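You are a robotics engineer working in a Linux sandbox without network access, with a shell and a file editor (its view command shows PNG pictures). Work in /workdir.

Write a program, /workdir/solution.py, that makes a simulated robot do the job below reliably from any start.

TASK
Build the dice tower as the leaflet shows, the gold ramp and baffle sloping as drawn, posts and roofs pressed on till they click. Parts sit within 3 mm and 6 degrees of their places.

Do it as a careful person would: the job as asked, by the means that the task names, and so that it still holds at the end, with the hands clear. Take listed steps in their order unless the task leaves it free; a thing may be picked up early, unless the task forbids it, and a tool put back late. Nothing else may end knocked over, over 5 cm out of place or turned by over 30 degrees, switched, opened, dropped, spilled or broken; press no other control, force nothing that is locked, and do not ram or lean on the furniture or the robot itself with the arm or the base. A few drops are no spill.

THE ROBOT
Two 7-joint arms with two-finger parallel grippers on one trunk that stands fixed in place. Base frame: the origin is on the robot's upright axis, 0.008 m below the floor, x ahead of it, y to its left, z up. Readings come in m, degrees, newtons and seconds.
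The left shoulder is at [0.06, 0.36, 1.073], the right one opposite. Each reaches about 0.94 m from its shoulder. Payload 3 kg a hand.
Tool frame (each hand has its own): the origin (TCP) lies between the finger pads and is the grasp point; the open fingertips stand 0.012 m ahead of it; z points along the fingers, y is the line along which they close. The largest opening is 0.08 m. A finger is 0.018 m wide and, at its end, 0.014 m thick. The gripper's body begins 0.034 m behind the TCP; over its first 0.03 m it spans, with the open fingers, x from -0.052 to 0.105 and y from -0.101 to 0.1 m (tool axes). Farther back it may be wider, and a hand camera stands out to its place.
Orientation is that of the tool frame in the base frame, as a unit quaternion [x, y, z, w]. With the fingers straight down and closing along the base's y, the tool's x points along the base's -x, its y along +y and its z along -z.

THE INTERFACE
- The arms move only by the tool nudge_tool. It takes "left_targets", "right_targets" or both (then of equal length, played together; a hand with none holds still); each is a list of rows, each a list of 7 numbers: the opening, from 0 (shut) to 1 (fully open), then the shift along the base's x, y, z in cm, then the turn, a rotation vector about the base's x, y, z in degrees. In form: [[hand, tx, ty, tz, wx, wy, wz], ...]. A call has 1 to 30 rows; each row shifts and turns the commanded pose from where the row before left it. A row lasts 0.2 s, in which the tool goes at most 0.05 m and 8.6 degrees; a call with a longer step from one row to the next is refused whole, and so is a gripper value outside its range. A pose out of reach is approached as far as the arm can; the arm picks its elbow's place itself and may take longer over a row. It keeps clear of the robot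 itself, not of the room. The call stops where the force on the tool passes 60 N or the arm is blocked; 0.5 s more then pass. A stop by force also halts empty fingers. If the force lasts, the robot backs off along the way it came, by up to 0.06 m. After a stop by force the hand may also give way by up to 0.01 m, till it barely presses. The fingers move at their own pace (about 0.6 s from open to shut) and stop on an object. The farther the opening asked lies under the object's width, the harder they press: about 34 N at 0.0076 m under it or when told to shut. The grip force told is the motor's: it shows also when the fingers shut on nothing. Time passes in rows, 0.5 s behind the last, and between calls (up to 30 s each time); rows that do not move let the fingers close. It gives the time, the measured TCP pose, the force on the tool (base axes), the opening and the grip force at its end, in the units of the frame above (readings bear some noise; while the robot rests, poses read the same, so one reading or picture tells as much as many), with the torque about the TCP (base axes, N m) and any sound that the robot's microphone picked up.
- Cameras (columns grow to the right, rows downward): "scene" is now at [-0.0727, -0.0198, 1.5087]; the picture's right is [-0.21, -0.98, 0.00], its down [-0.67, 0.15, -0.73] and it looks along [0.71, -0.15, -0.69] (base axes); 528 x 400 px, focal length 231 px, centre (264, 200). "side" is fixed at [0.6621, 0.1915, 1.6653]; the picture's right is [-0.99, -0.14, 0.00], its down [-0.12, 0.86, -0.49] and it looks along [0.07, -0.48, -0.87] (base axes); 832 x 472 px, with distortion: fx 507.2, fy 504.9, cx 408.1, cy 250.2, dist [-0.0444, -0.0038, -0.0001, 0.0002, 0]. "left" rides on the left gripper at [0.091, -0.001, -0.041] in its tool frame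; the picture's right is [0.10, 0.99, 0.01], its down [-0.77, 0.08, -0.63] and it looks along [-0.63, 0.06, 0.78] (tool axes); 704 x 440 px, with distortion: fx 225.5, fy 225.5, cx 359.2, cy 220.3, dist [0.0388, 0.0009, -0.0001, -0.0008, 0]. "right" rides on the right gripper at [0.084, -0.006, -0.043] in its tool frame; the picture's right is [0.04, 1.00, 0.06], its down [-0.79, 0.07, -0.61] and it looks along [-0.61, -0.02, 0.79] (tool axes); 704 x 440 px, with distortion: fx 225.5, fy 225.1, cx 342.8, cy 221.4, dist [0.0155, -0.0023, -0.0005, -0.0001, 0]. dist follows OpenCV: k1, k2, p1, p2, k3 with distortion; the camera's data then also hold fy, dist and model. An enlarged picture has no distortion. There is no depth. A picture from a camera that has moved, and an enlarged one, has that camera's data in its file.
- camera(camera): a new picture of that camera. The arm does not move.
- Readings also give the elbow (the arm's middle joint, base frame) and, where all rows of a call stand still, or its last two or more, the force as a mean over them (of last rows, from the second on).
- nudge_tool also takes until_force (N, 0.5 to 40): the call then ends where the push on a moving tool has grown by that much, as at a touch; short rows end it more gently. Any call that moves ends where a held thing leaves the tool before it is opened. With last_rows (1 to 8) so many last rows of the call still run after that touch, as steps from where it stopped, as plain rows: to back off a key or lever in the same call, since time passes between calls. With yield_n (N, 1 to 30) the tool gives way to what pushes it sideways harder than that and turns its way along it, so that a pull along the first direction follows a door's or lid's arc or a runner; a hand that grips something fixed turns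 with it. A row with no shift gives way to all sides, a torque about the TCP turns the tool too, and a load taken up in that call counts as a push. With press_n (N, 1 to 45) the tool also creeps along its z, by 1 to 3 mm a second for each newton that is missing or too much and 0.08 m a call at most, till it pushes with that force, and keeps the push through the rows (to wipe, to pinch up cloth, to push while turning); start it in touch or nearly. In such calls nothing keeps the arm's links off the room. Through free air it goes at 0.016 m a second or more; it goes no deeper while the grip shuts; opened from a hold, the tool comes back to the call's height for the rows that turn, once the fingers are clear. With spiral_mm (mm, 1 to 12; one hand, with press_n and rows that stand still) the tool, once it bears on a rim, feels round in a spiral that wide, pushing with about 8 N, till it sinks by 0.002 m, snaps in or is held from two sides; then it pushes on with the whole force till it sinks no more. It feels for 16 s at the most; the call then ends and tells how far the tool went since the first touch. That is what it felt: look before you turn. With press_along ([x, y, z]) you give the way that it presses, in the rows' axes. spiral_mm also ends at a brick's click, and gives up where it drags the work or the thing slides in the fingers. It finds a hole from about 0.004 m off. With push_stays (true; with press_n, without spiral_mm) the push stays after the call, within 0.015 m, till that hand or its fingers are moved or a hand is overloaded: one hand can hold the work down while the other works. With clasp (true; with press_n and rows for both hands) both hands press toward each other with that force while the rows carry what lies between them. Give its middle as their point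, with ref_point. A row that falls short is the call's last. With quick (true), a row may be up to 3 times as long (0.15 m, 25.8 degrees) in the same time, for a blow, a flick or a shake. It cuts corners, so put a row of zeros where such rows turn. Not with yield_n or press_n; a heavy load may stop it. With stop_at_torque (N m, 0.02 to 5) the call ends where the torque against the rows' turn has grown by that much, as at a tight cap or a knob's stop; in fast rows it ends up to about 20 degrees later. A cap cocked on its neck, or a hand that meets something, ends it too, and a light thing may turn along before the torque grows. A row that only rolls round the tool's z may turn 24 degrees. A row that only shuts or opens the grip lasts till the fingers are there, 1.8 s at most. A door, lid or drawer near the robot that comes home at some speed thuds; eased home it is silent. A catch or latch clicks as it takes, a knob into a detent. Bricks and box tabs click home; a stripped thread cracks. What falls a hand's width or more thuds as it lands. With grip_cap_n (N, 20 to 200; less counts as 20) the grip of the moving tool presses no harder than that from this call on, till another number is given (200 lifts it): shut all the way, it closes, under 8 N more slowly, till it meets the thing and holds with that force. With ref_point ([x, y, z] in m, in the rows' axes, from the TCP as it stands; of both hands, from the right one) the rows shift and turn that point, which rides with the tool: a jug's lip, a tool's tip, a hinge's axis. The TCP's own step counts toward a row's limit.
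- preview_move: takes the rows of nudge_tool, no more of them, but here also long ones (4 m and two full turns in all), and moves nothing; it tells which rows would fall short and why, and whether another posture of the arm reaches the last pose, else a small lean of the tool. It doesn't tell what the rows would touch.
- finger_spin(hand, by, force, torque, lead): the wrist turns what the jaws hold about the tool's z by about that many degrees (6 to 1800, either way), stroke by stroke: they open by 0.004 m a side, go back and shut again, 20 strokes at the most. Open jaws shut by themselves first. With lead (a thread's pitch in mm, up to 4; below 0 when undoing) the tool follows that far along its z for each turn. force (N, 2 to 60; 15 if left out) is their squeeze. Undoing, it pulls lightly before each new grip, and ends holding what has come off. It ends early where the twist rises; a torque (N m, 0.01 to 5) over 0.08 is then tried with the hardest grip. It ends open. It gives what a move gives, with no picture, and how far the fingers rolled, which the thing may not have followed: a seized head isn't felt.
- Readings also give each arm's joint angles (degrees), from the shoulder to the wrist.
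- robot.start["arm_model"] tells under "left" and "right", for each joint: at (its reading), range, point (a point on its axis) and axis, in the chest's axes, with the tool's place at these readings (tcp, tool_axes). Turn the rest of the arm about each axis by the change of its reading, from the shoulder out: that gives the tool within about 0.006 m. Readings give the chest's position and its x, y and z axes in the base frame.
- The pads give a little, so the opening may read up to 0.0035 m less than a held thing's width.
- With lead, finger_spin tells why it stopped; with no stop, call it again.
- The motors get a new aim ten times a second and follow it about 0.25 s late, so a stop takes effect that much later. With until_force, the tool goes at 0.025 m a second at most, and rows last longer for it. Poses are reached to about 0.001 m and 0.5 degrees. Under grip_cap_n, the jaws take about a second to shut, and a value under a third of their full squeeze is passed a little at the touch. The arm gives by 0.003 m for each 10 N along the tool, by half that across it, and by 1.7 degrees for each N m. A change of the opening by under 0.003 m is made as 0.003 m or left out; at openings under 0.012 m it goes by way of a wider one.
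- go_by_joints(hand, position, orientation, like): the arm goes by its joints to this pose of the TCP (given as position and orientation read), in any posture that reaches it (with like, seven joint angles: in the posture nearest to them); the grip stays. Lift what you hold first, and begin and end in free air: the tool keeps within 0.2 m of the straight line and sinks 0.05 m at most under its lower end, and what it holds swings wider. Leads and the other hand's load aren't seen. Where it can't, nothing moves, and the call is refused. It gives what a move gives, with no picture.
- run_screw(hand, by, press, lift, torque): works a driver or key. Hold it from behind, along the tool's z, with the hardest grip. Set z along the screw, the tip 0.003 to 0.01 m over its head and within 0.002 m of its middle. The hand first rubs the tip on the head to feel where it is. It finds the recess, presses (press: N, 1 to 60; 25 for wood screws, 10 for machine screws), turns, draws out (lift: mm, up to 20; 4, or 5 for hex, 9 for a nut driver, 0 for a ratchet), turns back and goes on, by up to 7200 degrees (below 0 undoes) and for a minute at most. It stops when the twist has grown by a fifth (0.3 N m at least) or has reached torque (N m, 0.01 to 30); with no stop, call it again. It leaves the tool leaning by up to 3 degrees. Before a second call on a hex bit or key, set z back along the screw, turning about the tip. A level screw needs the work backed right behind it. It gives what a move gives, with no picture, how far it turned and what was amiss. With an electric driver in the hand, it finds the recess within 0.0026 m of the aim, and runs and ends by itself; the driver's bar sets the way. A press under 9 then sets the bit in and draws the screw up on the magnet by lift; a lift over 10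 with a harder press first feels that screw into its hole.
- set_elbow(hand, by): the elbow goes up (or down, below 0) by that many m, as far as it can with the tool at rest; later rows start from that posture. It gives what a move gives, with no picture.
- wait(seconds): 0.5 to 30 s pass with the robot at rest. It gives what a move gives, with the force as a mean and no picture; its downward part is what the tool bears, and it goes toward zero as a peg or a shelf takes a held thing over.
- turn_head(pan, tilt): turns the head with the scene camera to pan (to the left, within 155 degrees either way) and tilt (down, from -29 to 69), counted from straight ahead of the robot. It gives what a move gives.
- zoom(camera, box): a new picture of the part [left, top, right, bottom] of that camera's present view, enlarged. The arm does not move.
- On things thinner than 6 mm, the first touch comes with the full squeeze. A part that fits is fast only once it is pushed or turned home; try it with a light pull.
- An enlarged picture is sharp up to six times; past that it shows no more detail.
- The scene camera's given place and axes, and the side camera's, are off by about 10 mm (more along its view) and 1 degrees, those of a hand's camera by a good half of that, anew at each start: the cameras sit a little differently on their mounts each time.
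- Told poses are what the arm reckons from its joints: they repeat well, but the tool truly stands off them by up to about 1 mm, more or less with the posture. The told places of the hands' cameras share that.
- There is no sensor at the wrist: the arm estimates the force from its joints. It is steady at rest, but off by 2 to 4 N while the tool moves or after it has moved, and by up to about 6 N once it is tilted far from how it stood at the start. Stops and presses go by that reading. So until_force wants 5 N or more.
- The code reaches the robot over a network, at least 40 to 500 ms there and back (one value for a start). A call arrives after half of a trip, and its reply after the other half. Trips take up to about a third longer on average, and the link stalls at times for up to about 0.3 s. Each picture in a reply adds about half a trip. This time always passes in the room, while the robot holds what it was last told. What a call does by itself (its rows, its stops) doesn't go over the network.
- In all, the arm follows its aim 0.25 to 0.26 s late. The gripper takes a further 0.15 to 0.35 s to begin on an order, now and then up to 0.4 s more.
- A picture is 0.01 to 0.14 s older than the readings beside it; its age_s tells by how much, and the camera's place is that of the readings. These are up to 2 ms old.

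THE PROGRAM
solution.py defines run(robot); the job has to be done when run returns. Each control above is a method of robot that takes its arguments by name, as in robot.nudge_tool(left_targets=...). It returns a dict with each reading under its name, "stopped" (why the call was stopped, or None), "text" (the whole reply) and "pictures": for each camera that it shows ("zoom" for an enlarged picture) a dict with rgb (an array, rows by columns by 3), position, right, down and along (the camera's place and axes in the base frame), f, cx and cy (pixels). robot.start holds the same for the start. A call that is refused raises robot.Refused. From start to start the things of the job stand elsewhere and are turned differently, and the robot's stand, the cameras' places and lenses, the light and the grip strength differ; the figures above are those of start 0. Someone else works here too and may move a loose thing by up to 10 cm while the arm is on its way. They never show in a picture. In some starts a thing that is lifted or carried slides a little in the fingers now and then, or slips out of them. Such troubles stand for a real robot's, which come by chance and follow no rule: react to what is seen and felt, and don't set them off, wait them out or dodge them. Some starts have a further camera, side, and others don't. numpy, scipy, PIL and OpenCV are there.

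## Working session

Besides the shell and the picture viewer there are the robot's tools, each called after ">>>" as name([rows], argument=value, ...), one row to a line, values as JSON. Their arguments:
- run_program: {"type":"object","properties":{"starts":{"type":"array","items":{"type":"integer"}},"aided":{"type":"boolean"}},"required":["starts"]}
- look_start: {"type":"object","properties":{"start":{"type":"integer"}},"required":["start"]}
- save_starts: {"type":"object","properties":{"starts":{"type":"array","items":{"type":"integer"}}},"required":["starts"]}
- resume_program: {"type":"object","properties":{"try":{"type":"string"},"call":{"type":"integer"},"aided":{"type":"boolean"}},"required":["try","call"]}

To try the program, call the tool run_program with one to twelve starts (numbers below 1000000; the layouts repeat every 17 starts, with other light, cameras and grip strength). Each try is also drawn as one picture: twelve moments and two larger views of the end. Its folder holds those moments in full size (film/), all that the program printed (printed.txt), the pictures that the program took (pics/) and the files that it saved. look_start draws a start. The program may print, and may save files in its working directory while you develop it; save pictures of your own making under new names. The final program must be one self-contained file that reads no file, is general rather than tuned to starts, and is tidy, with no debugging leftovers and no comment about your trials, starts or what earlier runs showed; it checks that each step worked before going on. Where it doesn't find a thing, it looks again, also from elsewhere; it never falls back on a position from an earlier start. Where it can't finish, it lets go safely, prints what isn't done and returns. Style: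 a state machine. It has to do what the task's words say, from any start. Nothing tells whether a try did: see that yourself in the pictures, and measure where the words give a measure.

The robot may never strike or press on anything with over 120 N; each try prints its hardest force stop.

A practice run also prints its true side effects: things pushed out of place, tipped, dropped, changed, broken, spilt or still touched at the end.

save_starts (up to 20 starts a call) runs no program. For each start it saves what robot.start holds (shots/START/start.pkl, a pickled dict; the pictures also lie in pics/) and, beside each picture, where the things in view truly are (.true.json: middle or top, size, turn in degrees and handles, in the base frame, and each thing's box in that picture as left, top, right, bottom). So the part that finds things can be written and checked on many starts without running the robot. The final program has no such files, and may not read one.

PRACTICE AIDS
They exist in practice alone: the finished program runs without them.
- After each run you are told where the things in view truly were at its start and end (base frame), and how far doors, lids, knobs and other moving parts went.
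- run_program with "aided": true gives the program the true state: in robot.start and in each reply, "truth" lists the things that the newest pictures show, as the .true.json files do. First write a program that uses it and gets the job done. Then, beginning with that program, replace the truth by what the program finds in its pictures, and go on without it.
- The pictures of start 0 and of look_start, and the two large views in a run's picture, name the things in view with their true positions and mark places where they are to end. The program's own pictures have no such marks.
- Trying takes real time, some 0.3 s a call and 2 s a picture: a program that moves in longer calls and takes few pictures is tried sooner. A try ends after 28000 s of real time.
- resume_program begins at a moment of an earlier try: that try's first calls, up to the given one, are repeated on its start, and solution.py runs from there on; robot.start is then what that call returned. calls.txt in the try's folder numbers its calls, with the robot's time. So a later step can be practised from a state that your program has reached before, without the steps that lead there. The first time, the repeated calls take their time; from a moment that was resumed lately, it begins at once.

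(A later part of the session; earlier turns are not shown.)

```bash
cd /workdir && cat src/70_planner.py
```

```text
# ---------------------------------------------------------------- planning

CRAMPED = np.array([np.inf, 8, 2, 0])
BLOCKED = 500.0


@dataclass
class Move:
    """A thing's way to a goal, which for a seat lies in the courtyard's frame.

    With a grip of no width the thing is drawn along. Without an arm there is no direct way.
    """
    cost: float
    thing: Thing
    seat: Seat = None
    arm: Arm = None
    grip: Grip = None
    goal: np.ndarray = None


def cost_of(moves):
    return sum(move.cost for move in moves)


def between_pads(shape, tools, opening):
    """A shape's middle and width along the closing line, for tools that are given in its frame.

    Each comes four times: for the pads as they stand, a little to either side and a little drawn back.
    """
    starts = carry(tools, grid(np.linspace(-11, 11, 10), [0], [*np.arange(-5, 11, 2.5), 12])).reshape(-1, 10, 8, 3)
    ends = np.full((2, *starts.shape[:-1]), -99.0)
    for planes in shape.planes:
        enter, leave = chord(planes, starts, tools[:, None, None, :3, 1])
        ends = np.where(enter.clip(-opening / 2) < leave.clip(max=opening / 2), np.maximum(ends, [-enter, leave]), ends)
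    windows = ends[:, :, 1:-1], ends[:, :, :-2], ends[:, :, 2:], ends[:, :, 1:-1, :-1]
    left, right = np.stack([window.max((2, 3)) for window in windows], -1)
    return (right - left) / 2, right + left


def descent(tool):
    """The way from a grip to one millimetre higher, with the fingers sliding along their faces."""
    closing = tool[:3, 1]
    return (UP - closing * closing[2]) / (1 - closing[2] ** 2)


class Planner:
    """Chooses arms, grips and seats for the things on a table. With anyhow, rescue grips and all rests count too."""

    def __init__(self, arms, table, anyhow=False):
        self.arms, self.table, self.anyhow = arms, table, anyhow

    def terrain(self, without=(), extra=()):
        return Terrain(self.table.all_but(*without) + list(extra), self.table.level)

    def efforts(self, tools, opening, terrain, lift, slide=0.0):
        """For each arm, what it costs to bring the hand down to these poses from so much higher."""
        costs = np.array([np.where(arm.strain(shift(z=lift) @ tools) < np.inf, arm.strain(tools), np.inf)
                          for arm in self.arms])
        for arm, row in zip(self.arms, costs):
            rises = terrain.rises(arm, tools[row < np.inf], opening)
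            row[row < np.inf] += CRAMPED[(rises <= slide).sum(1)] + (rises * (rises <= slide)).max(1) / 40
        for miss in self.table.misses:
            costs += 200 * (length(carry(tools, FINGER.corners) - carry(miss, FINGER.corners)).max(-1) < 8)
        return costs

    def holds(self, kind, pose, terrain, slide=0.0):
        """What it costs to hold a part in this pose, for each arm, grip and turn of the part."""
        tools = pose @ kind.tools
        tools[[grip.shallow for grip in kind.grips], :, 2, 3] += 3
        lift = self.table.ceiling - carry(pose, kind.shape.corners)[:, 2].min()
        usable = (abs(tools[..., 2, 1]) < 0.5) & (tools[..., 2, 2] < -0.45)
        usable[kind.usual:] &= self.anyhow
        openings = np.array([[grip.opening] for grip in kind.grips])
        costs = np.full((len(self.arms), *usable.shape), np.inf)
        for opening in np.unique(openings):
            chosen = usable & (openings == opening)
            costs[:, chosen] = self.efforts(tools[chosen], opening, terrain, lift, slide)
        return costs + 20 * tools[..., 2, 1] ** 2

    def join(self, thing, taking, pose, leaving, seat=None):
        """The cheapest move with one grip for both taking a thing and leaving it in this pose."""
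        kind = thing.kind
        totals = taking.min(2) + leaving.min(2) + kind.costs
        a, g = np.unravel_index(totals.argmin(), totals.shape)
        if totals[a, g] > BLOCKED:
            return Move(BLOCKED, thing, seat)
        first, last = kind.turns[taking[a, g].argmin()], kind.turns[leaving[a, g].argmin()]
        grip = replace(kind.grips[g], pose=first @ kind.grips[g].pose)
        return Move(totals[a, g], thing, seat, self.arms[a], grip, pose @ last @ inverse(first))

    def seated(self, seat):
        return Thing(seat.kind, self.table.courtyard.pose @ seat.pose, seat)

    def direct(self, thing, taking, seat, terrain):
        """The move straight to a seat, unless a stop on the table seems better."""
        leaving = self.holds(thing.kind, self.seated(seat).pose, terrain, seat.slide)
        by_relay = min(thing.kind.relay + min(taking.min(), 25) + leaving.min(), BLOCKED)
        move = self.join(thing, taking, seat.pose, leaving, seat)
        return move if move.cost < by_relay else Move(by_relay, thing, seat)

    def step(self, first=None):
        """The moves of the leaflet's current step, for each seat to begin with; the handiest parts go first."""
        seats = self.table.open_seats()
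        kind = seats[0].kind
        order, taking = [], {}
        for _ in seats:
            rising = [self.seated(seat) for seat in seats if order]
            left = [thing for thing in self.table.loose(kind) if thing not in order]
            for thing in left:
                taking[thing] = self.holds(kind, thing.pose, self.terrain(order + [thing], rising))
            order.append(first if first in left else min(left, key=lambda thing: taking[thing].min()))

        @functools.cache
        def ways(filled):
            if len(filled) == len(seats):
                return [[]]
            thing = order[len(filled)]
            terrain = self.terrain(order[:len(filled) + 1], map(self.seated, filled))
            return [[self.direct(thing, taking[thing], seat, terrain)] + min(ways(filled | {seat}), key=cost_of)
                    for seat in seats if seat not in filled]

        return ways(frozenset())

    def rehearse(self, site):
        """All the moves that are left, if the courtyard stood at this site."""
        table, moves = self.table.copy(), []
        table.put_courtyard(site)
        while table.open_seats():
            for move in min(Planner(self.arms, table).step(), key=cost_of):
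                move.thing.seat = move.seat
                moves.append(move)
            table.put_courtyard(site)
        return moves

    def spots(self, radius, terrain, keep_free):
        """Roomy places within easy reach, well apart from each other and outside the (middle, radius) circles."""
        table = self.table
        across = carry(inverse(table.front), corners_of(table.things))[:, 1]
        points = carry(table.front, grid(np.arange(radius + 20, 300, 10), np.arange(across.min(), across.max(), 10), [0]))
        room = terrain.distances().take(terrain.cells(points)) - radius
        for middle, berth in keep_free:
            room = np.minimum(room, length((points - middle)[:, :2]) - berth - radius)
        reaches = np.array([length((points - arm.shoulder)[:, :2]) for arm in self.arms])
        merit = np.minimum(room, 70) + 20 * (reaches < 740).sum(0)
        chosen = []
        for k in np.argsort(-merit):
            if room[k] > 12 and reaches[:, k].min() < 760 and all(length(points[k] - spot) > 60 for spot in chosen):
                chosen.append(points[k])
        return chosen[:8 if self.anyhow else 14]

    def stops(self, thing, terrain, keep_free):
        """Yields poses to leave a thing in on the table, with the costs of leaving it so and of taking it again.

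        A thing that is let go with a small tilt rights itself.
        """
        kind = thing.kind
        radius = kind.shape.radius if self.anyhow else length(kind.shape.corners[:, :2]).max()
        spots = self.spots(radius, terrain, keep_free)
        for spot, rest in itertools.product(spots, kind.rests if self.anyhow else kind.rests[:1]):
            tilt = tilt_of(rest)
            for yaw in range(0, 360 if tilt > 1 else 360 // len(kind.turns), 30):
                place = shift(*spot) @ turn(z=yaw)
                leaving = self.holds(kind, place @ rest, terrain, 8 * (tilt > 45))
                again = self.holds(kind, place @ (rest if tilt > 45 else kind.rests[0]), terrain) if tilt > 1 else leaving
                yield place @ rest, leaving + length((spot - thing.middle)[:2]) / 300 + tilt / 3 * (tilt < 45), again

    def route(self, thing, ends=(), keep_free=()):
        """The first move on a thing's best way to one of the ends, which are seats with what each costs later on.

        On the way it may be left on the table and gripped anew. With no ends it stays there.
        """
        kind, terrain = thing.kind, self.terrain([thing])
        taking = self.holds(kind, thing.pose, terrain)
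        stops = list(self.stops(thing, terrain, keep_free)) if taking.min() < np.inf else []
        finals = [(seat.pose, self.holds(kind, self.seated(seat).pose, terrain, seat.slide) + later, seat)
                  for seat, later in ends]
        goals = finals
        for _ in range(4 if ends else 1):
            onward = np.min([leaving.min(2) for _, leaving, _ in goals] or [0], axis=0) + kind.costs
            goals = finals + [(pose, leaving + kind.relay + (again.min(2) + onward).min(), None) for pose, leaving, again in stops]
        return min((self.join(thing, taking, *goal) for goal in goals), key=lambda move: move.cost,
                   default=Move(BLOCKED, thing))

    def ease(self, kind, pose, terrain):
        return (self.holds(kind, pose, terrain).min(2) + kind.costs).min()

    def ways_out(self, thing, terrain):
        """Straight, free ways over the table, each with what it costs to go it and to grip the thing there."""
        room, front = terrain.distances(), self.table.front
        foot = carry(thing.pose, thing.kind.shape.points)
        least = np.clip(room.take(terrain.cells(foot)).min() - 1.2, -3, 4)
        for direction in ring(1, 0, sides=20) @ front[:3, :3].T:
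            for distance in range(10, 270, 10):
                there = foot + direction * distance
                if room.take(terrain.cells(there)).min() <= least or carry(inverse(front), there.mean(0))[0] < 30:
                    break
                if distance % 20 == 0:
                    cost = self.ease(thing.kind, shift(*direction * distance) @ thing.pose, terrain)
                    yield cost + distance / 30, direction * distance
                    if cost < 1:
                        break

    def drag(self, thing):
        """The move in which a fingertip draws a thing that is hard to grip to where that is easier."""
        kind, terrain = thing.kind, self.terrain([thing])
        best, now = Move(BLOCKED, thing), self.ease(kind, thing.pose, terrain)
        if now < (16 if self.anyhow else 7) or not thing.tops:
            return best
        ways = sorted((entry for entry in self.ways_out(thing, terrain) if entry[0] < now - 3), key=lambda entry: entry[0])
        footprint = cv2.convexHull(thing.corners[:, :2].astype(np.float32))
        for arm, (top, risk) in itertools.product(self.arms, thing.tops):
            tools = np.array([shift(*top - lowest_spot(each)) @ each for each in arm.attitudes(top)])
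            alone = Planner([arm], self.table)
            tools = tools[alone.efforts(tools, 0, terrain, 120)[0] < np.inf]
            for cost, way in ways:
                borne_at = top + 0.7 * (top[2] - self.table.level) * unit(way)
                if cost + risk < best.cost and len(tools) and cv2.pointPolygonTest(footprint, borne_at[:2], False) > 0:
                    efforts = cost + risk + np.max([alone.efforts(shift(*way * share) @ tools, 0, terrain, 120)[0]
                                                    for share in np.linspace(0, 1, int(length(way) / 10) + 1)], axis=0)
                    if efforts.min() < best.cost:
                        grip = Grip(inverse(thing.pose) @ tools[efforts.argmin()], 0, 0)
                        best = Move(efforts.min(), thing, None, arm, grip, shift(*way) @ thing.pose)
        return best

    def pinches(self, thing, arm, opening, terrain):
        """Poses, with their costs, from which fingers that are so far open close on a thing without squeezing it out."""
        def measured(tools):
            return between_pads(thing.kind.shape, inverse(thing.pose) @ tools, opening)

        seeds = carry(thing.pose, thing.kind.shape.points)
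        seeds = seeds[np.unique((seeds / 14).round(), axis=0, return_index=True)[1]]
        attitudes = arm.attitudes(thing.middle)[::2]
        tools = np.vstack([shift(*seed) @ attitudes[abs(attitudes[:, 2, 1]) < 0.65] for seed in seeds]) @ shift(z=-4)
        tools = tools[arm.strain(tools) < np.inf]
        middle, width = measured(tools)
        tools[:, :3, 3] += middle[:, :1] * tools[:, :3, 1]
        tools = tools[(width[:, 0] > max(opening - 30, 2)) & (width[:, 0] < opening - 6)]
        tools[:, 2, 3] += terrain.rises(arm, tools, opening)[:, 1] + 0.01
        middle, width = measured(shift(z=-1.5) @ tools)
        taper, skew = (width[:, :1] - width).max(1), abs(middle - middle[:, :1]).max(1)
        sure = (width.min(1) > 2) & (taper < 1.6) & (skew < 4)
        efforts = Planner([arm], self.table).efforts(tools[sure], opening, terrain, 150)[0]
        return zip(efforts + 4 * (taper + skew)[sure], tools[sure])

    def snatch(self, thing):
        """The move that takes a thing by whatever grip there is, and lays it down where there is room."""
        terrain, points = self.terrain([thing]), carry(thing.pose, surface(thing.kind.shape.solids, 3))
        pinches = sorted(((cost, arm, opening, tool) for arm in self.arms for opening in (20, 40, 60, 80)
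                          for cost, tool in self.pinches(thing, arm, opening, terrain) if cost < BLOCKED),
                         key=lambda pinch: pinch[0])
        spots = self.spots(thing.kind.shape.radius, terrain, [(thing.middle, 0)])
        for cost, arm, opening, tool in pinches:
            passing = np.vstack([points - height * descent(tool) for height in range(-2, 50, 4)])
            if any(shape.distance(carry(inverse(pose), passing)).min() < 1
                   for shape, pose in [(BODY, tool), *fingers_at(tool, opening)]):
                continue
            held = inverse(tool) @ thing.pose
            for spot in spots:
                tools = arm.attitudes(spot)
                middles = carry(tools @ held, [thing.kind.shape.middle])[:, 0]
                lowest = carry(tools, np.vstack([carry(held, thing.kind.shape.corners), hand_skin(opening)]))[..., 2].min(1)
                tools[:, :3, 3] = spot - np.c_[middles[:, :2], lowest]
                efforts = Planner([arm], self.table).efforts(shift(z=3) @ tools, opening, terrain, 150)[0]
                efforts += middles[:, 2] - lowest
                if efforts.min() < np.inf:
                    grip = Grip(inverse(held), opening - 9, 0, shallow=True, rough=True)
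                    return Move(cost, thing, None, arm, grip, tools[efforts.argmin()] @ held)
        return Move(BLOCKED, thing)

    def tow(self, path):
        """The move that slides the courtyard farthest along a path with one grip, and how many poses that is."""
        courtyard, tower = self.table.courtyard, self.table.tower
        others = self.terrain(tower)
        costs = np.array([self.holds(courtyard.kind, pose, others)[..., 0] for pose in path])
        costs[0] = self.holds(courtyard.kind, path[0], self.terrain([courtyard]))[..., 0]
        costs = np.maximum.accumulate(costs) + courtyard.kind.costs
        costs[:-1] += 30 + np.arange(len(path) - 1, 0, -1)[:, None, None]
        count, a, g = np.unravel_index(costs.argmin(), costs.shape)
        if count == 0:
            return Move(BLOCKED, courtyard), 0
        return Move(costs.min(), courtyard, None, self.arms[a], courtyard.kind.grips[g], path[count]), count

    def blockers(self, thing):
        """The fewest loose neighbours that have to go before a thing can be gripped or drawn out."""
        def free_without(gone):
            planner = Planner(self.arms, copy.copy(self.table), self.anyhow)
            planner.table.things = self.table.all_but(*gone)
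            return planner.ease(thing.kind, thing.pose, planner.terrain([thing])) < np.inf or planner.drag(thing).arm

        gone = [other for other in self.table.loose(*self.table.kit.parts) if other is not thing]
        if free_without([]) or not free_without(gone):
            return []
        for other in sorted(gone, key=lambda other: (-other.kind.relay, -length(other.middle - thing.middle))):
            if free_without([each for each in gone if each is not other]):
                gone.remove(other)
        return gone

    def proposals(self):
        """Yields moves that would get on with the leaflet's current step, the likeliest first."""
        planners = self, Planner(self.arms, self.table, anyhow=True)
        things = sorted((move.thing for move in self.step()[0]), key=lambda thing: not thing.stray)
        for thing in things:
            ways = sorted(self.step(thing), key=cost_of)
            least = min(cost_of(way[1:]) for way in ways)
            ends = [(way[0].seat, cost_of(way[1:]) - least) for way in ways]
            for planner in planners:
                yield planner.drag(thing)
                yield ways[0][0]
                yield planner.route(thing, ends)
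                if planner.anyhow:
                    yield planner.snatch(thing)
                for blocker, mover in itertools.product(planner.blockers(thing), planners):
                    if blocker.kind is thing.kind:
                        yield min(self.step(blocker), key=cost_of)[0]
                    yield mover.route(blocker, keep_free=[(thing.middle, 330), (place_of(self.table.courtyard.pose), 170)])
                    yield mover.drag(blocker)


class Sites:
    """The poses to which the courtyard can be slid, on a lattice of turns and shifts, with the cost of each way."""
    AXES = span(120, 7.5), span(300, 10), span(400, 10)
    STEPS = length(grid(span(12, 12), span(10, 10), span(10, 10))).reshape(3, 3, 3)

    def __init__(self, planner):
        self.planner, self.table = planner, planner.table
        table, shape = self.table, self.table.kit.courtyard.shape
        middle = table.courtyard.middle
        self.turned = np.array([about(middle, turn(z=yaw)) @ table.courtyard.pose for yaw in self.AXES[0]])
        self.shifts = carry(turn(z=yaw_of(table.front)), grid(*self.AXES[1:], [0]))
        (x0, y0, _), (x1, y1, _) = shape.corners.min(0), shape.corners.max(0)
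        self.rim = np.vstack([np.linspace(a, b, 20) for a, b in outline(rectangle(x0, x1, y0, y1))])
        self.movable = [thing for thing in table.loose(table.kit.roof)
                        if planner.ease(thing.kind, thing.pose, planner.terrain([thing])) < 8]
        self.toll = self._tolls()
        self.way = self._ways()

    def _lattice(self, values):
        return np.reshape(values, [len(axis) for axis in self.AXES])

    def _tolls(self):
        """What it costs to pass each pose, for want of room or for things that would have to be moved."""
        fixed = self.planner.terrain(self.table.tower + self.movable)
        rooms = fixed.distances(), Terrain(self.movable, self.table.level).distances()
        tolls = []
        for pose in self.turned:
            points = carry(pose, self.rim) + self.shifts[:, None]
            room, spare = (layer.take(fixed.cells(points)).min(1) for layer in rooms)
            room = np.minimum(room, carry(inverse(self.table.front), points)[..., 0].min(1) + 4)
            tolls.append(np.where(room < 2, np.inf, np.maximum(12 - room, 0) ** 2) + 60 * (spare < 10))
        return self._lattice(tolls)

    def _ways(self):
        way = np.full(self.toll.shape, np.inf)
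        way[tuple(len(axis) // 2 for axis in self.AXES)] = 0
        for _ in range(70):
            way = np.minimum(way, ndimage.grey_erosion(way, structure=-self.STEPS) + self.toll)
        return way

    def pose(self, node):
        return shift(*self.shifts[node[1] * len(self.AXES[2]) + node[2]]) @ self.turned[node[0]]

    def path(self, node):
        """The poses from where the courtyard is to this node."""
        nodes, padded = [tuple(node)], np.pad(self.way, 1, constant_values=np.inf)
        while self.way[nodes[-1]] > 0:
            around = padded[tuple(slice(k, k + 3) for k in nodes[-1])] + np.where(self.STEPS, self.STEPS, np.inf)
            nodes.append(tuple(np.add(nodes[-1], np.unravel_index(around.argmin(), around.shape)) - 1))
        return [self.pose(node) for node in reversed(nodes)]

    def in_the_way(self, path):
        rim = carry(np.array(path), self.rim)[..., :2]
        return [thing for thing in self.movable if len(path) > 1 and
                length(rim - thing.middle[:2]).min() < min(19, length(rim[0] - thing.middle[:2]).min() - 1)]

    def promising(self, count):
        """Nodes well apart from each other, chosen by how well the arms reach the parts and the tower."""
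        table = self.table
        shoulders = np.array([arm.shoulder[:2] for arm in self.planner.arms])
        towers = (self.turned[:, None, :3, 3] + self.shifts).reshape(-1, 3)
        at_tower = (np.maximum(length(towers[:, None, :2] - shoulders) - 660, 0) / 70) ** 3
        guess = self.way.ravel() / 250
        for thing in table.all_but(*table.tower):
            if thing.kind.grips:
                at_part = (np.maximum(length(thing.middle[:2] - shoulders) - 760, 0) / 45) ** 3
                guess = guess + (np.minimum(at_part - at_part.min(), thing.kind.relay) + at_tower).min(1)
        posts = Terrain(table.loose(table.kit.post), table.level)
        guess += np.maximum(120 - posts.distances().take(posts.cells(towers)), 0) / 8
        places = grid(*self.AXES) * [1.5, 1, 1]
        nodes = []
        while len(nodes) < count and guess.min() < np.inf:
            nodes.append(np.unravel_index(guess.argmin(), self.way.shape))
            guess[length(places - places[guess.argmin()]) < 38] = np.inf
        return nodes

    def best_path(self):
        """The way to the site at which the rest of the job is easiest; it may be to stay."""
        here = np.unravel_index(self.way.argmin(), self.way.shape)
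        bother = 3 if len(self.table.tower) == 1 else 30
        return self.path(min([here] + self.promising(9), key=lambda node: (
            cost_of(self.planner.rehearse(self.pose(node))) + self.way[node] / 250 + bother * (node != here))))
```

```bash
cd /workdir && cat src/80_handling.py src/90_job.py
```

```text
# ---------------------------------------------------------------- handling

AS_GRIPPED = (0.3, 0.12, 0.25, 0.08, 0.2, 0)
SLID = (2, 0.12, 2, 0.08, 2, 0)
NEAR_SEAT = (1.5, 1.5, 1, 0.05, 0.05, 0.7)
PADS = shift(z=PAD_MIDDLE)
JIGGLE_N = 20
NUDGES = np.zeros((3, 3)), ring(0.9, 0, sides=4), ring(1.8, 0, sides=6)


class Handling:
    """One arm at work on one move. Held is the thing's pose in the tool's frame, and origin where it was lifted."""

    def __init__(self, crew, move):
        self.crew, self.table, self.move = crew, crew.table, move
        self.arm, self.thing, self.grip = move.arm, move.thing, move.grip
        self.gripped = self.held = self.origin = None
        self.arm.clicked = False

    @property
    def goal(self):
        return self.table.courtyard.pose @ self.move.goal if self.move.seat else self.move.goal

    def sight(self, thing):
        if not self.crew.sight(self.arm, thing):
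            raise Trouble(f'the {thing.kind.name} is not where it was')

    def steer(self, goal, point, tolerance):
        """Nudges the hand till a point, given in its frame, is over where the goal has it, or till it touches."""
        for gain in (1, 0.7, 0.6, 0.5, 0.4):
            pose = self.arm.pose
            at = carry(pose, point)
            off, twist = carry(goal, point) - at, turn_between(pose, goal)
            if length(off * [1, 1, 0.3]) < tolerance and length(twist) < 2 * tolerance:
                return
            gain = 1 if length(off) > 2 else gain
            if not self.arm.glide(shift(*gain * off) @ about(at, turn(*gain * 0.75 * twist)) @ pose, 4,
                                  until_force=2 * TOUCH_N):
                return

    def approach(self):
        """Brings the fingertips just over the thing and above the grip, looking on the way."""
        arm, thing, grip = self.arm, self.thing, self.grip.pose
        self.crew.travel(arm, self.crew.cruising(thing.pose @ grip))
        self.sight(thing)
        above = descent(thing.pose @ grip) if self.grip.width else UP
        clear = thing.corners[:, 2].max() - carry(thing.pose @ grip, FINGER.corners)[:, 2].min()
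        if not arm.glide(shift(*above * (clear + 12)) @ thing.pose @ grip):
            raise Trouble(f'something is in the way to the {thing.kind.name}')
        self.sight(thing)
        self.steer(shift(*above * (clear + 4)) @ thing.pose @ grip, place_of(PADS), 0.8)

    def grasp(self):
        arm, thing, grip = self.arm, self.thing, self.grip
        arm.opening = grip.opening
        self.approach()
        tool = thing.pose @ grip.pose
        self.table.misses.append(tool)
        if not arm.glide(shift(z=-5 * grip.shallow) @ tool, 3, until_force=TOUCH_N) and arm.pose[2, 3] > tool[2, 3] + 3:
            raise Trouble(f'the fingers touch something on the way down to the {thing.kind.name}')
        if grip.shallow:
            arm.rise(0.5)
        else:
            self.steer(tool, place_of(PADS), 0.5)
        arm.set_fingers(0)
        astray = inverse(arm.pose) @ tool
        self.held = self.gripped = (shift(astray[0, 3], 0, astray[2, 3]) @ turn(y=turn_between(np.eye(4), astray)[1])
                                    @ inverse(grip.pose))
        self.feel()
        self.table.misses.pop()

    def feel(self):
        """Makes sure that the thing is still between the fingers."""
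        self.thing.pose = self.arm.pose @ self.held
        if self.arm.width < 1 or not (self.grip.rough or -6 < self.arm.width - self.grip.width < 2.5):
            raise Trouble(f'the fingers do not hold the {self.thing.kind.name}')

    def take(self):
        """Grips the thing and draws it out of what it may stand in."""
        self.grasp()
        self.origin, self.thing.rack = self.thing.pose, None
        out = self.origin[:3, 2] if tilt_of(self.origin) < 25 else UP
        self.arm.glide(shift(*20 * out) @ self.arm.pose, 4)
        self.feel()

    def let_go(self):
        arm = self.arm
        if self.held is not None:
            self.thing.pose, self.held, self.origin = arm.pose @ self.held, None, None
            arm.set_fingers(self.grip.opening)
        gap = self.crew.cruising(arm.pose)[2, 3] - arm.pose[2, 3]
        arm.rise(12, 4)
        arm.rise(max(gap - 12, 0))

    def tool_for(self, target, height=0.0):
        return shift(z=height) @ target @ inverse(self.held)

    def see_held(self, views, others=(), doubt=0.2):
        """Sees how the thing sits in the fingers.

        One camera leaves much open, so it counts as gripped, or as slid down,
        unless another pose shows a share of its edges that is larger by doubt.
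        """
        self.held = self.gripped
        self.feel()
        pairs, pads = pairs_of([self.thing]), self.arm.pose @ PADS
        downs = np.array([way * depth for way in (-UP, pads[:3, 2]) for depth in range(2, 25)])
        anywhere = grid(span(14, 1), [0], span(20, 1)) @ pads[:3, :3].T
        swings = [turn(*angle * pads[:3, 1]) for angle in span(24, 1.5)]
        found = [refit(pairs, views, others, pads, AS_GRIPPED)]
        for twists, shifts, spread, handicap in (([np.eye(4)], downs, AS_GRIPPED, 0.03), (swings, anywhere, SLID, doubt)):
            guesses = sweep(pairs, views, (), place_of(pads), twists, shifts, 1.2, 3)
            change, share = fits(pairs, views, others, pads, spread, guesses, (1.4, 1.0, 0.6, 0.4))[0]
            found.append((change, share - handicap))
        change, share = max(found, key=lambda fit: fit[1])
        self.held = inverse(self.arm.pose) @ change @ self.thing.pose
        if share > found[0][1] + 0.1:
            self.gripped = self.held
        self.feel()

    def travel(self, target):
        """Carries the thing to above a pose. Returns whether the arm got there."""
        load = [carry(self.held, self.thing.kind.shape.corners)]
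        return self.crew.travel(self.arm, self.crew.cruising(self.tool_for(target), load), load)

    def carry_over(self):
        """Carries the thing to above its goal, and sees how it sits in the fingers."""
        thing, arrived = self.thing, self.travel(self.goal)
        self.feel()
        if not arrived:
            raise Trouble(f'the arm does not get through with the {thing.kind.name}')
        if not self.grip.rough:
            self.see_held([self.arm.look([thing.corners, thing.corners - [0, 0, 12]])])

    def aim(self, doubt):
        """From just above it, sees the seat and the thing in the same pictures. Returns the pose to aim for."""
        arm, thing, tower = self.arm, self.thing, pairs_of(self.table.tower)
        self.feel()
        foot = thing.corners[thing.corners[:, 2] < thing.corners[:, 2].min() + 12]
        views = [arm.look(corners_of([thing, *self.table.tower]), 5), arm.look([foot, foot - [0, 0, 20]], 10)]
        self.see_held(views, tower, doubt)
        mouth = shift(z=self.move.seat.ledges[0]) @ self.goal
        return refit(tower, views, pairs_of([thing]), mouth, NEAR_SEAT)[0] @ self.goal

    def lowest_hold(self):
        """How near its seat the fingers can bring the thing."""
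        terrain, slide = Terrain(self.table.all_but(self.thing), self.table.level), self.move.seat.slide
        rises = terrain.rises(self.arm, self.tool_for(self.goal), self.grip.opening)
        return max(rises[rises <= slide], default=slide)

    def height_over(self, target):
        self.feel()
        return self.thing.pose[2, 3] - target[2, 3]

    def lower(self, target, height):
        """Lowers the thing to this height over the target, or till it touches. Returns the height that it got to."""
        self.arm.rise(height - self.height_over(target), 2, until_force=TOUCH_N)
        return self.height_over(target)

    def jiggle(self):
        """Works the thing past a tight mouth, in small circles under a light push."""
        pose, foot = self.arm.pose, place_of(self.thing.pose)
        circles = [*ring(0.6, 0, sides=4), *ring(1.2, 0, sides=8), np.zeros(3)]
        self.arm.follow([shift(*offset - 0.6 * row * UP) @ about(foot, turn(z=0.8 * np.sin(row))) @ pose
                         for row, offset in enumerate(circles)], until_force=JIGGLE_N)

    def press(self):
        """Presses the thing down, harder each time, till it clicks."""
        arm = self.arm
        for force, step in ((18, 2), (28, 2), (40, 2), (40, 4)):
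            if not arm.clicked:
                arm.rise(-force, step, until_force=force)
        return arm.clicked

    def insert(self):
        """Brings the thing home in its seat; where it lands on a ledge, looks and aims anew."""
        arm, seat = self.arm, self.move.seat
        for nudges in NUDGES:
            self.carry_over()
            self.sight(self.table.courtyard)
            low, arm.clicked = self.lowest_hold(), False
            end = low if seat.slide else -6
            for nudge, doubt in zip(nudges, itertools.cycle((0.2, 0.2, 0.03))):
                arm.glide(self.tool_for(self.goal, seat.ledges[0] + 8), 8)
                target = shift(*nudge) @ self.aim(doubt)
                self.steer(self.tool_for(target, seat.ledges[0] + 2.5), place_of(self.held), 0.3)
                if max(low + 1, seat.ledges[-1] / 2) < self.lower(target, end) < seat.ledges[-1] + 3:
                    self.jiggle()
                    self.lower(target, end)
                inside = self.height_over(target) < max(5, (low + seat.ledges[-1]) / 2)
                if (arm.clicked or inside and self.press()) if seat.clicks else inside:
                    return
        raise Trouble(f'the {self.thing.kind.name} does not go into its seat')

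    def touch_down(self, target):
        """Lowers the thing from above a pose till it is borne."""
        if self.arm.glide(self.tool_for(target, 18), until_force=2 * TOUCH_N):
            self.steer(self.tool_for(target, 15), place_of(self.held), 0.6)
            self.arm.rise(-22, 2, until_force=TOUCH_N)

    def set_down(self):
        self.carry_over()
        self.touch_down(self.goal)
        self.let_go()
        self.thing.pose = self.goal

    def withdraw(self):
        """Puts what the hand still holds back, or else down where it is, and gets clear."""
        if self.origin is not None and self.arm.width > 1:
            if self.travel(self.origin):
                self.touch_down(self.origin)
            elif self.arm.width > 1:
                self.arm.rise(self.table.level - self.arm.pose[2, 3], 4, until_force=TOUCH_N)
        self.let_go()

    def slide(self, path):
        """Slides the courtyard through these poses."""
        arm = self.arm
        self.grasp()
        tools = [arm.pose] + [self.tool_for(pose, 3) for pose in path]
        free = arm.follow(sum((arm.between(a, b, 5, 3) for a, b in zip(tools, tools[1:])), []), until_force=2 * TOUCH_N)
        self.let_go()
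        self.table.put_courtyard(shift(*self.thing.pose[:2, 3], path[0][2, 3]) @ turn(z=yaw_of(self.thing.pose)))
        self.sight(self.thing)
        if not free:
            raise Trouble('the courtyard does not slide all the way')

    def drag(self):
        """Draws the thing over the table with the shut fingers' tips."""
        arm, thing = self.arm, self.thing
        way = shift(*place_of(self.goal) - place_of(thing.pose))
        arm.opening = 0
        self.approach()
        arm.glide(shift(z=-8) @ thing.pose @ self.grip.pose, 2, until_force=TOUCH_N)
        arm.follow([arm.pose] * 5 + arm.between(arm.pose, way @ arm.pose, 4), press_n=9, press_along=[0, 0, -1])
        thing.pose = way @ thing.pose
        self.let_go()
        self.sight(thing)


# ------------------------------------------------------- the state machine

MOST_TROUBLES, MOST_MOVES = 16, 60


class Job:
    """Each state is a method that does its work and returns the next state."""

    def __init__(self, robot):
        self.crew = Crew(robot)
        self.failures = Trouble, robot.Refused
        self.path, self.in_the_way, self.troubles = [], [], []
        self.handling, self.moves = None, 0

    @property
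    def table(self):
        return self.crew.table

    @property
    def planner(self):
        return Planner(self.crew.arms, self.table)

    def run(self):
        state = self.survey
        while state:
            state = self.advance(state)

    def advance(self, state):
        try:
            return state()
        except self.failures as trouble:
            self.troubles.append((state, str(trouble)))
            lately = [failed for failed, _ in self.troubles[-3:]]
            stuck = state in (self.survey, self.plan, self.recover) and lately == [state] * 3
            if stuck or len(self.troubles) > MOST_TROUBLES:
                return self.give_up
            return self.survey if state == self.survey else self.recover

    def survey(self):
        self.crew.survey()
        return self.choose_site

    def choose_site(self):
        """Plans to slide the courtyard to where the arms can bring every part."""
        sites = Sites(self.planner)
        self.path = sites.best_path()
        self.in_the_way = sites.in_the_way(self.path)
        return self.plan

    def plan(self):
        self.handling = None
        if not self.table.open_seats():
            return self.finish
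        if self.in_the_way:
            lane = [(point, 80) for pose in self.path for point in carry(pose, grid([-90, -45, 0], [0], [0]))]
            proposals = [self.planner.route(self.in_the_way.pop(), keep_free=lane)]
        elif len(self.path) > 1:
            return self.slide
        else:
            proposals = self.planner.proposals()
        move = next((move for move in proposals if move.arm), None)
        self.moves += 1
        if move is None or self.moves > MOST_MOVES:
            raise Trouble(f'the hands find no way to fit the {self.table.open_seats()[0].kind.name}')
        self.handling = Handling(self.crew, move)
        return self.take if move.grip.width else self.drag

    def slide(self):
        move, count = self.planner.tow(self.path)
        if move.arm:
            self.handling = Handling(self.crew, move)
            self.handling.slide(self.path[:count + 1])
        self.path = self.path[count:] if move.arm else []
        return self.plan

    def drag(self):
        self.handling.drag()
        return self.plan

    def take(self):
        self.handling.take()
        return self.fit if self.handling.move.seat else self.set_down

    def set_down(self):
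        """Leaves the part on the table; if it wasn't upright, it has to be seen how it came to rest."""
        self.handling.set_down()
        return self.recover if self.handling.grip.rough or tilt_of(self.handling.goal) > 1 else self.plan

    def fit(self):
        self.handling.insert()
        self.handling.let_go()
        return self.check

    def check(self):
        """A click tells that a part is home; the others are looked at."""
        move = self.handling.move
        self.table.put_in(move.thing, move.seat)
        if not (move.seat.clicks or self.crew.sees_seated(move.arm, move.thing)):
            move.thing.seat = None
            raise Trouble(f'the {move.thing.kind.name} does not show in its seat')
        return self.plan

    def recover(self):
        """Frees the hand, and finds out anew where everything is."""
        handling = self.handling
        if handling:
            handling.withdraw()
        self.crew.roll_call(handling and handling.thing)
        seat = handling and self.table.seat_under(handling.thing)
        if seat and (handling.arm.clicked or not seat.clicks):
            self.table.put_in(handling.thing, seat)
        return self.choose_site

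    def give_up(self):
        if self.handling:
            with contextlib.suppress(*self.failures):
                self.handling.withdraw()
        state, reason = self.troubles[-1]
        left = ['every part'] if state == self.survey else [
            thing.kind.name for kind in self.table.kit.parts for thing in self.table.loose(kind)]
        print(f'The tower is not finished: {reason}. Not fitted: {", ".join(left)}.')
        return self.finish

    def finish(self):
        for arm in self.crew.arms:
            with contextlib.suppress(*self.failures):
                self.crew.park(arm)
        return None


def run(robot):
    Job(robot).run()
```

```bash
cd /workdir && cat src/40_arm.py src/50_table.py
```

```text
# ---------------------------------------------------------------- the arms

UPPER_ARM, FOREARM, FOREARM_KINK = 326.6, 392.8, 12.1
WRIST_BACK, WRIST_ASIDE = 207.0, 88.0
FULLY_OPEN = 80.0
TOUCH_N = 8


def pad_solids():
    """A finger's pad with its crossed grooves; its face is at y = 0."""
    angles = np.radians(np.arange(0, 91, 15))
    arc = list(zip(4.35 + 4.4 * np.cos(angles), 7.1 + 4.4 * np.sin(angles)))
    half = [prism([(0, -6), (8.75, -6), (0, 11.5)] + arc, 1.5, 9.5),
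            hull(box(0, 8.75, 1.5, 1.5, -6, 2.8), box(2.3, 8.75, 0, 0, -6, 0.5)),
            hull(prism([(0, 11.5), (8.75, 2.8), (0, 2.8)] + arc, 1.5, 1.5),
                 prism([(2.3, 11.5), (8.75, 5.1), (2.3, 5.1)] + arc, 0, 0))]
    return half + [solid * [-1, 1, 1] for solid in half]


PAD = Shape(pad_solids(), spacing=0.8)
LINK = Shape([hull(box(-9, 9, 7.5, 14, -6, -6), box(-10.5, 10.5, 17, 26, -22, -22)),
              box(-10.5, 10.5, 11, 26, -34, -22)], spacing=3)
TIP = box(-8.75, 8.75, 0, 14, -6, 12)
FINGER = Shape([TIP] + LINK.solids, spacing=3)
BODY = Shape([hull(box(-19, 19, -101, 101, -34, -34), box(-23, 23, -103, 103, -60, -60),
                   box(-30, 30, -104, 104, -155, -110)),
              box(-52, -22, -20, 20, -102, -62), box(75, 130, -26, 26, -82, -37),
              hull(box(28, 36, -8, 8, -120, -105), box(85, 92, -14, 14, -75, -60)),
              hull(ring(46, -110, sides=12), ring(46, -200, sides=12))], spacing=4)
BODY_SKIN = np.vstack([BODY.points, surface(BODY.solids, 6)])
ROUND_HINGE = ring(54, 0)[:, :2]
WRIST_SKIN = surface([hull(box(-48, 0, -52, 52, -82, 52), prism(ROUND_HINGE + [WRIST_ASIDE, 0], -56, 56))], 12)
FOREARM_SKIN = surface([hull(prism(ROUND_HINGE, -125, 125), box(-300, -300, -58, 58, -58, 58))], 14)


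def fingers_at(tool, opening, shape=FINGER):
    return [(shape, tool @ turn(z=side) @ shift(y=opening / 2)) for side in (0, 180)]


@functools.lru_cache(maxsize=None)
def hand_skin(opening):
    skin = np.vstack([FINGER.points, surface(FINGER.solids, 4)])
    return np.vstack([BODY_SKIN] + [carry(pose, skin) for _, pose in fingers_at(np.eye(4), opening)])


def lowest_spot(attitude):
    """Where shut fingers in this attitude touch a level face, from the tool's origin."""
    corners = np.vstack([carry(pose, TIP) for _, pose in fingers_at(attitude, 0)])
    lowest = corners[:, 2].min()
    return np.r_[corners[corners[:, 2] < lowest + 0.5, :2].mean(0), lowest]


def camera_pose(picture):
    right = unit(np.asarray(picture['right'], float))
    return frame_of(1000 * np.asarray(picture['position']), right, unit(np.cross(picture['along'], right)))


class Trouble(Exception):
    """A step did not work out."""


class Arm:
    """One arm with its hand and camera. Moves are reckoned from the measured pose."""

    def __init__(self, robot, side):
        self.robot, self.side, self.reply = robot, side, robot.start
        self.outward = 1 if side == 'left' else -1
        self.shoulder = 1000 * np.add(robot.start['chest position'], robot.start['arm_model'][side]['point'][0])
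        self.lens = robot.start['pictures'][side]
        self.mount = inverse(self.pose) @ camera_pose(self.lens)
        self.mount_error = np.eye(4)
        self.white = np.ones(3)
        self.opening = FULLY_OPEN
        self.clicked = False

    def reading(self, name):
        return np.asarray(self.reply[f'{self.side}_{name}'], float)

    @property
    def pose(self):
        pose = shift(*1000 * self.reading('position'))
        pose[:3, :3] = Rotation.from_quat(self.reading('orientation')).as_matrix()
        return pose

    @property
    def width(self):
        return 1000 * float(self.reading('width'))

    def station(self, ahead, outward):
        """An upright hand at about the shoulder's height."""
        return shift(*self.shoulder + [ahead, outward * self.outward, -10]) @ DOWN

    def bearing(self, point):
        return float(np.degrees(np.arctan2(point[1] - self.shoulder[1], point[0] - self.shoulder[0])))

    def attitudes(self, point):
        """All sorts of ways to hold the hand at a point."""
        leans = [(0, 0), (0, -20), (90, 20), (-90, 20), (0, 10), *itertools.product(span(24, 12), (20, 30, 40, 50))]
        return np.array([turn(z=self.bearing(point) + aside) @ turn(y=-lean) @ turn(z=heading) @ DOWN
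                         for aside, lean in leans for heading in range(0, 360, 15)])

    def posture(self, tools):
        """With the elbow up: the wrist's and the forearm's frames, and how far the arm is stretched."""
        along = tools[..., :3, 2]
        flange = tools[..., :3, 3] - WRIST_BACK * along
        wrist = flange + WRIST_ASIDE * unit(self.shoulder - flange)
        for _ in range(2):
            out = wrist - self.shoulder
            stretch = length(out)
            bend = np.arccos(np.clip((FOREARM ** 2 + stretch ** 2 - UPPER_ARM ** 2) / (2 * FOREARM * stretch), -1, 1))
            slope = (np.arcsin(out[..., 2] / stretch) - bend - np.radians(FOREARM_KINK))[..., None]
            forearm = unit(out * [1, 1, 0]) * np.cos(slope) + [0, 0, 1] * np.sin(slope)
            back = unit(along * dot(forearm, along)[..., None] - forearm)
            wrist = flange + WRIST_ASIDE * back
        hinge = np.cross(along, back)
        return frame_of(flange, back, hinge), frame_of(wrist, forearm, hinge), length(wrist - self.shoulder)

    def roll(self, tools, wrist):
        """The last joint's angle from the middle of its range."""
        back, aside = (dot(wrist[..., :3, k], tools[..., :3, 0]) for k in (0, 1))
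        return wrap(45 * self.outward - np.degrees(np.arctan2(aside, back)))

    def strain(self, tools):
        """How awkward poses are for the arm; infinite where they are out of reach."""
        wrist, forearm, stretch = self.posture(tools)
        roll = self.roll(tools, wrist)
        lean = np.degrees(np.arccos(np.clip(-tools[..., 2, 2], -1, 1)))
        possible = ((300 < stretch) & (stretch < 715) & (abs(roll) < 155) & (lean < 62)
                    & (dot(forearm[..., :3, 0], tools[..., :3, 2]) < 0.97))
        effort = (np.maximum(stretch - 660, 0) / 40) ** 3 + (roll / 145) ** 8 + (lean / 20) ** 2
        return np.where(possible, effort, np.inf)

    def between(self, start, goal, step, degrees=7.5):
        """Poses from start to goal, turning the way round that the last joint allows."""
        leans, yaws = [], []
        for pose in (start, goal):
            leans.append(unit(np.cross([0, 0, -1], pose[:3, 2])) * tilt_of(pose @ DOWN))
            yaws.append(yaw_of(turn(*-leans[-1]) @ pose @ DOWN))
        about = [self.roll(pose, self.posture(pose)[0]) + self.bearing(place_of(pose)) for pose in (start, goal)]
        spin = wrap(yaws[1] - yaws[0] - about[1] + about[0]) + about[1] - about[0]
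        way, tip = place_of(goal) - place_of(start), leans[1] - leans[0]
        count = int(np.ceil(max(length(way) / step, (abs(spin) + length(tip)) / degrees, 1)))
        return [shift(*place_of(start) + share * way) @ turn(*leans[0] + share * tip) @ turn(z=yaws[0] + share * spin)
                @ DOWN for share in np.arange(1, count + 1) / count]

    def follow(self, poses, **options):
        """Moves through the poses, a row each. Returns whether it got through without a stop."""
        rows = [np.r_[self.opening / FULLY_OPEN, (place_of(b) - place_of(a)) / 10, turn_between(a, b)].tolist()
                for a, b in zip([self.pose] + poses, poses)]
        for first in range(0, len(rows), 30):
            self.reply = self.robot.nudge_tool(**{f'{self.side}_targets': rows[first:first + 30]}, **options)
            heard = [line for line in self.reply['text'].splitlines() if line.startswith('heard')]
            self.clicked |= any('snap' in line or 'click' in line for line in heard)
            if self.reply['stopped']:
                return False
        return True

    def glide(self, goal, step=12, **options):
        return self.follow(self.between(self.pose, goal, step), **options)

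    def rise(self, height, step=12, **options):
        return self.glide(shift(z=height) @ self.pose, step, **options)

    def set_fingers(self, opening):
        self.opening = min(opening, FULLY_OPEN)
        self.follow([self.pose] * 3)

    def look(self, points=None, margin=12.0):
        """An enlarged picture round these points, or the camera's whole view."""
        size = np.array(self.lens['rgb'].shape[1::-1], float) - 0.1
        middle, extent = size / 2, size
        if points is not None:
            seen = carry(inverse(self.pose @ self.mount @ self.mount_error), np.reshape(points, (-1, 3)))
            per_mm = self.lens['f'] / np.maximum(seen[:, 2:], 20)
            pixels = seen[:, :2] * per_mm + [self.lens['cx'], self.lens['cy']]
            low, high = (pixels - margin * per_mm).min(0).clip(0, size), (pixels + margin * per_mm).max(0).clip(0, size)
            middle, extent = (low + high) / 2, size * np.clip(((high - low) / size).max(), 1 / 6, 1)
        corner = np.clip(middle - extent / 2, 0, size - extent)
        self.reply = {**self.reply, **self.robot.zoom(camera=self.side, box=np.r_[corner, corner + extent].tolist())}
        picture = self.reply['pictures']['zoom']
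        return View(picture, camera_pose(picture) @ self.mount_error, fingers_at(self.pose, self.width), self.white)


# --------------------------------------------------------------- the table

HEADROOM = 25.0


@dataclass(eq=False)
class Thing:
    """A thing on the table, with the seat or the rack that it is in. A stray is a part that had to be sought."""
    kind: Kind
    pose: np.ndarray
    seat: Seat = None
    rack: object = None
    stray: bool = False

    @property
    def corners(self):
        return carry(self.pose, self.kind.shape.corners)

    @property
    def middle(self):
        return carry(self.pose, self.kind.shape.middle)

    @property
    def tops(self):
        """The places by which a fingertip can draw the thing along, with how much less each is liked."""
        if tilt_of(self.pose) < 5:
            return [(carry(self.pose, point), cost) for point, cost in self.kind.tops]
        top = np.r_[self.middle[:2], self.corners[:, 2].max()]
        return [(top, 0)] if self.kind.shape.distance(carry(inverse(self.pose), [top]))[0] < 1.5 else []


def pairs_of(things):
    return [(thing.kind.shape, thing.pose) for thing in things]


def corners_of(things):
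    return np.vstack([thing.corners for thing in things])


class Table:
    """What is known of the table top.

    The front's frame lies on the near edge, with x inward. Misses are the tool's poses in grips that failed.
    """

    def __init__(self, kit, courtyard_pose):
        self.kit = kit
        self.level = courtyard_pose[2, 3] - PLINTH * kit.scale
        self.courtyard = Thing(kit.courtyard, courtyard_pose)
        self.things = [self.courtyard]
        self.front = None
        self.misses = []

    def copy(self):
        twin = copy.copy(self)
        twin.things = [copy.copy(thing) for thing in self.things]
        twin.courtyard = twin.things[0]
        return twin

    def all_but(self, *some):
        return [thing for thing in self.things if thing not in some]

    def loose(self, *kinds):
        return [thing for thing in self.things if thing.kind in kinds and not thing.seat]

    @property
    def tower(self):
        return [self.courtyard] + [thing for thing in self.things if thing.seat]

    def group(self, thing):
        """What stands together with a thing, the tower or a rack with its stock; the base comes first."""
        base = thing.rack or thing
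        return self.tower if thing in self.tower else [base] + [each for each in self.things if each.rack is base]

    @property
    def ceiling(self):
        """The height over which a hand meets nothing."""
        tallest = max(thing.corners[:, 2].max() for thing in self.tower)
        return max(tallest, self.level + 136 * self.kit.scale) + HEADROOM

    def put_courtyard(self, pose):
        for thing in self.tower:
            thing.pose = pose @ thing.seat.pose if thing.seat else pose

    def put_in(self, thing, seat):
        thing.seat, thing.pose = seat, self.courtyard.pose @ seat.pose

    def open_seats(self):
        """The empty seats of the leaflet's first unfinished step."""
        taken = [thing.seat for thing in self.things]
        steps = ([seat for seat in step if seat not in taken] for step in self.kit.steps)
        return next((step for step in steps if step), [])

    def seat_under(self, thing):
        """The open seat in which a thing sits, or None."""
        for seat, twist in itertools.product(self.open_seats(), thing.kind.turns):
            seated = Thing(seat.kind, self.courtyard.pose @ seat.pose @ twist)
            if seat.kind is thing.kind and length(seated.corners - thing.corners).max() < 3:
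                return seat
        return None


class Terrain:
    """A height map of some things, with a cell for each square millimetre."""
    ORIGIN, CELLS = np.array([200, -1150]), np.array([1000, 2300])
    MARGINS = (1, 3, 6)

    def __init__(self, things, level):
        self.level = level
        self.heights = np.zeros(self.CELLS, np.uint8)
        solids = [carry(thing.pose, solid) for thing in things for solid in thing.kind.shape.solids]
        for solid in sorted(solids, key=lambda corners: corners[:, 2].max()):
            eighths = (8 * (solid[:, :2] - self.ORIGIN))[:, ::-1].round().astype(np.int32)
            height = int(np.clip(np.ceil(solid[:, 2].max() - level), 1, 255))
            cv2.fillConvexPoly(self.heights, cv2.convexHull(eighths), height, shift=3)
        self.widened = [cv2.dilate(self.heights, np.ones((2 * margin + 1,) * 2)) for margin in self.MARGINS]

    def cells(self, points):
        x, y = (np.clip((points[..., k] + (0.5 - self.ORIGIN[k])).astype(int), 0, self.CELLS[k] - 1) for k in (0, 1))
        return x * self.CELLS[1] + y

    def sunk(self, points):
        """For each margin, how deep the deepest of the points lies in something."""
        cells, over = self.cells(points), points[..., 2] - self.level
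        return np.stack([(layer.take(cells) - over).max(-1) for layer in self.widened], -1)

    def rises(self, arm, tools, opening):
        """For each margin, how much higher the hand has to be to keep it."""
        wrist, forearm, _ = arm.posture(tools)
        hand = self.sunk(carry(tools, hand_skin(round(opening)))) + [1, 1.5, 2]
        links = np.maximum(self.sunk(carry(wrist, WRIST_SKIN)), self.sunk(carry(forearm, FOREARM_SKIN)))
        return np.maximum(hand, links[..., -1:] + [5, 15, 30]).clip(0)

    def distances(self):
        """The layer of distances to the nearest thing; below zero within one."""
        outside, inside = (cv2.distanceTransform(mask.astype(np.uint8), cv2.DIST_L2, 5)
                           for mask in (self.heights == 0, self.heights > 0))
        return outside - np.maximum(inside - 1, 0)
```

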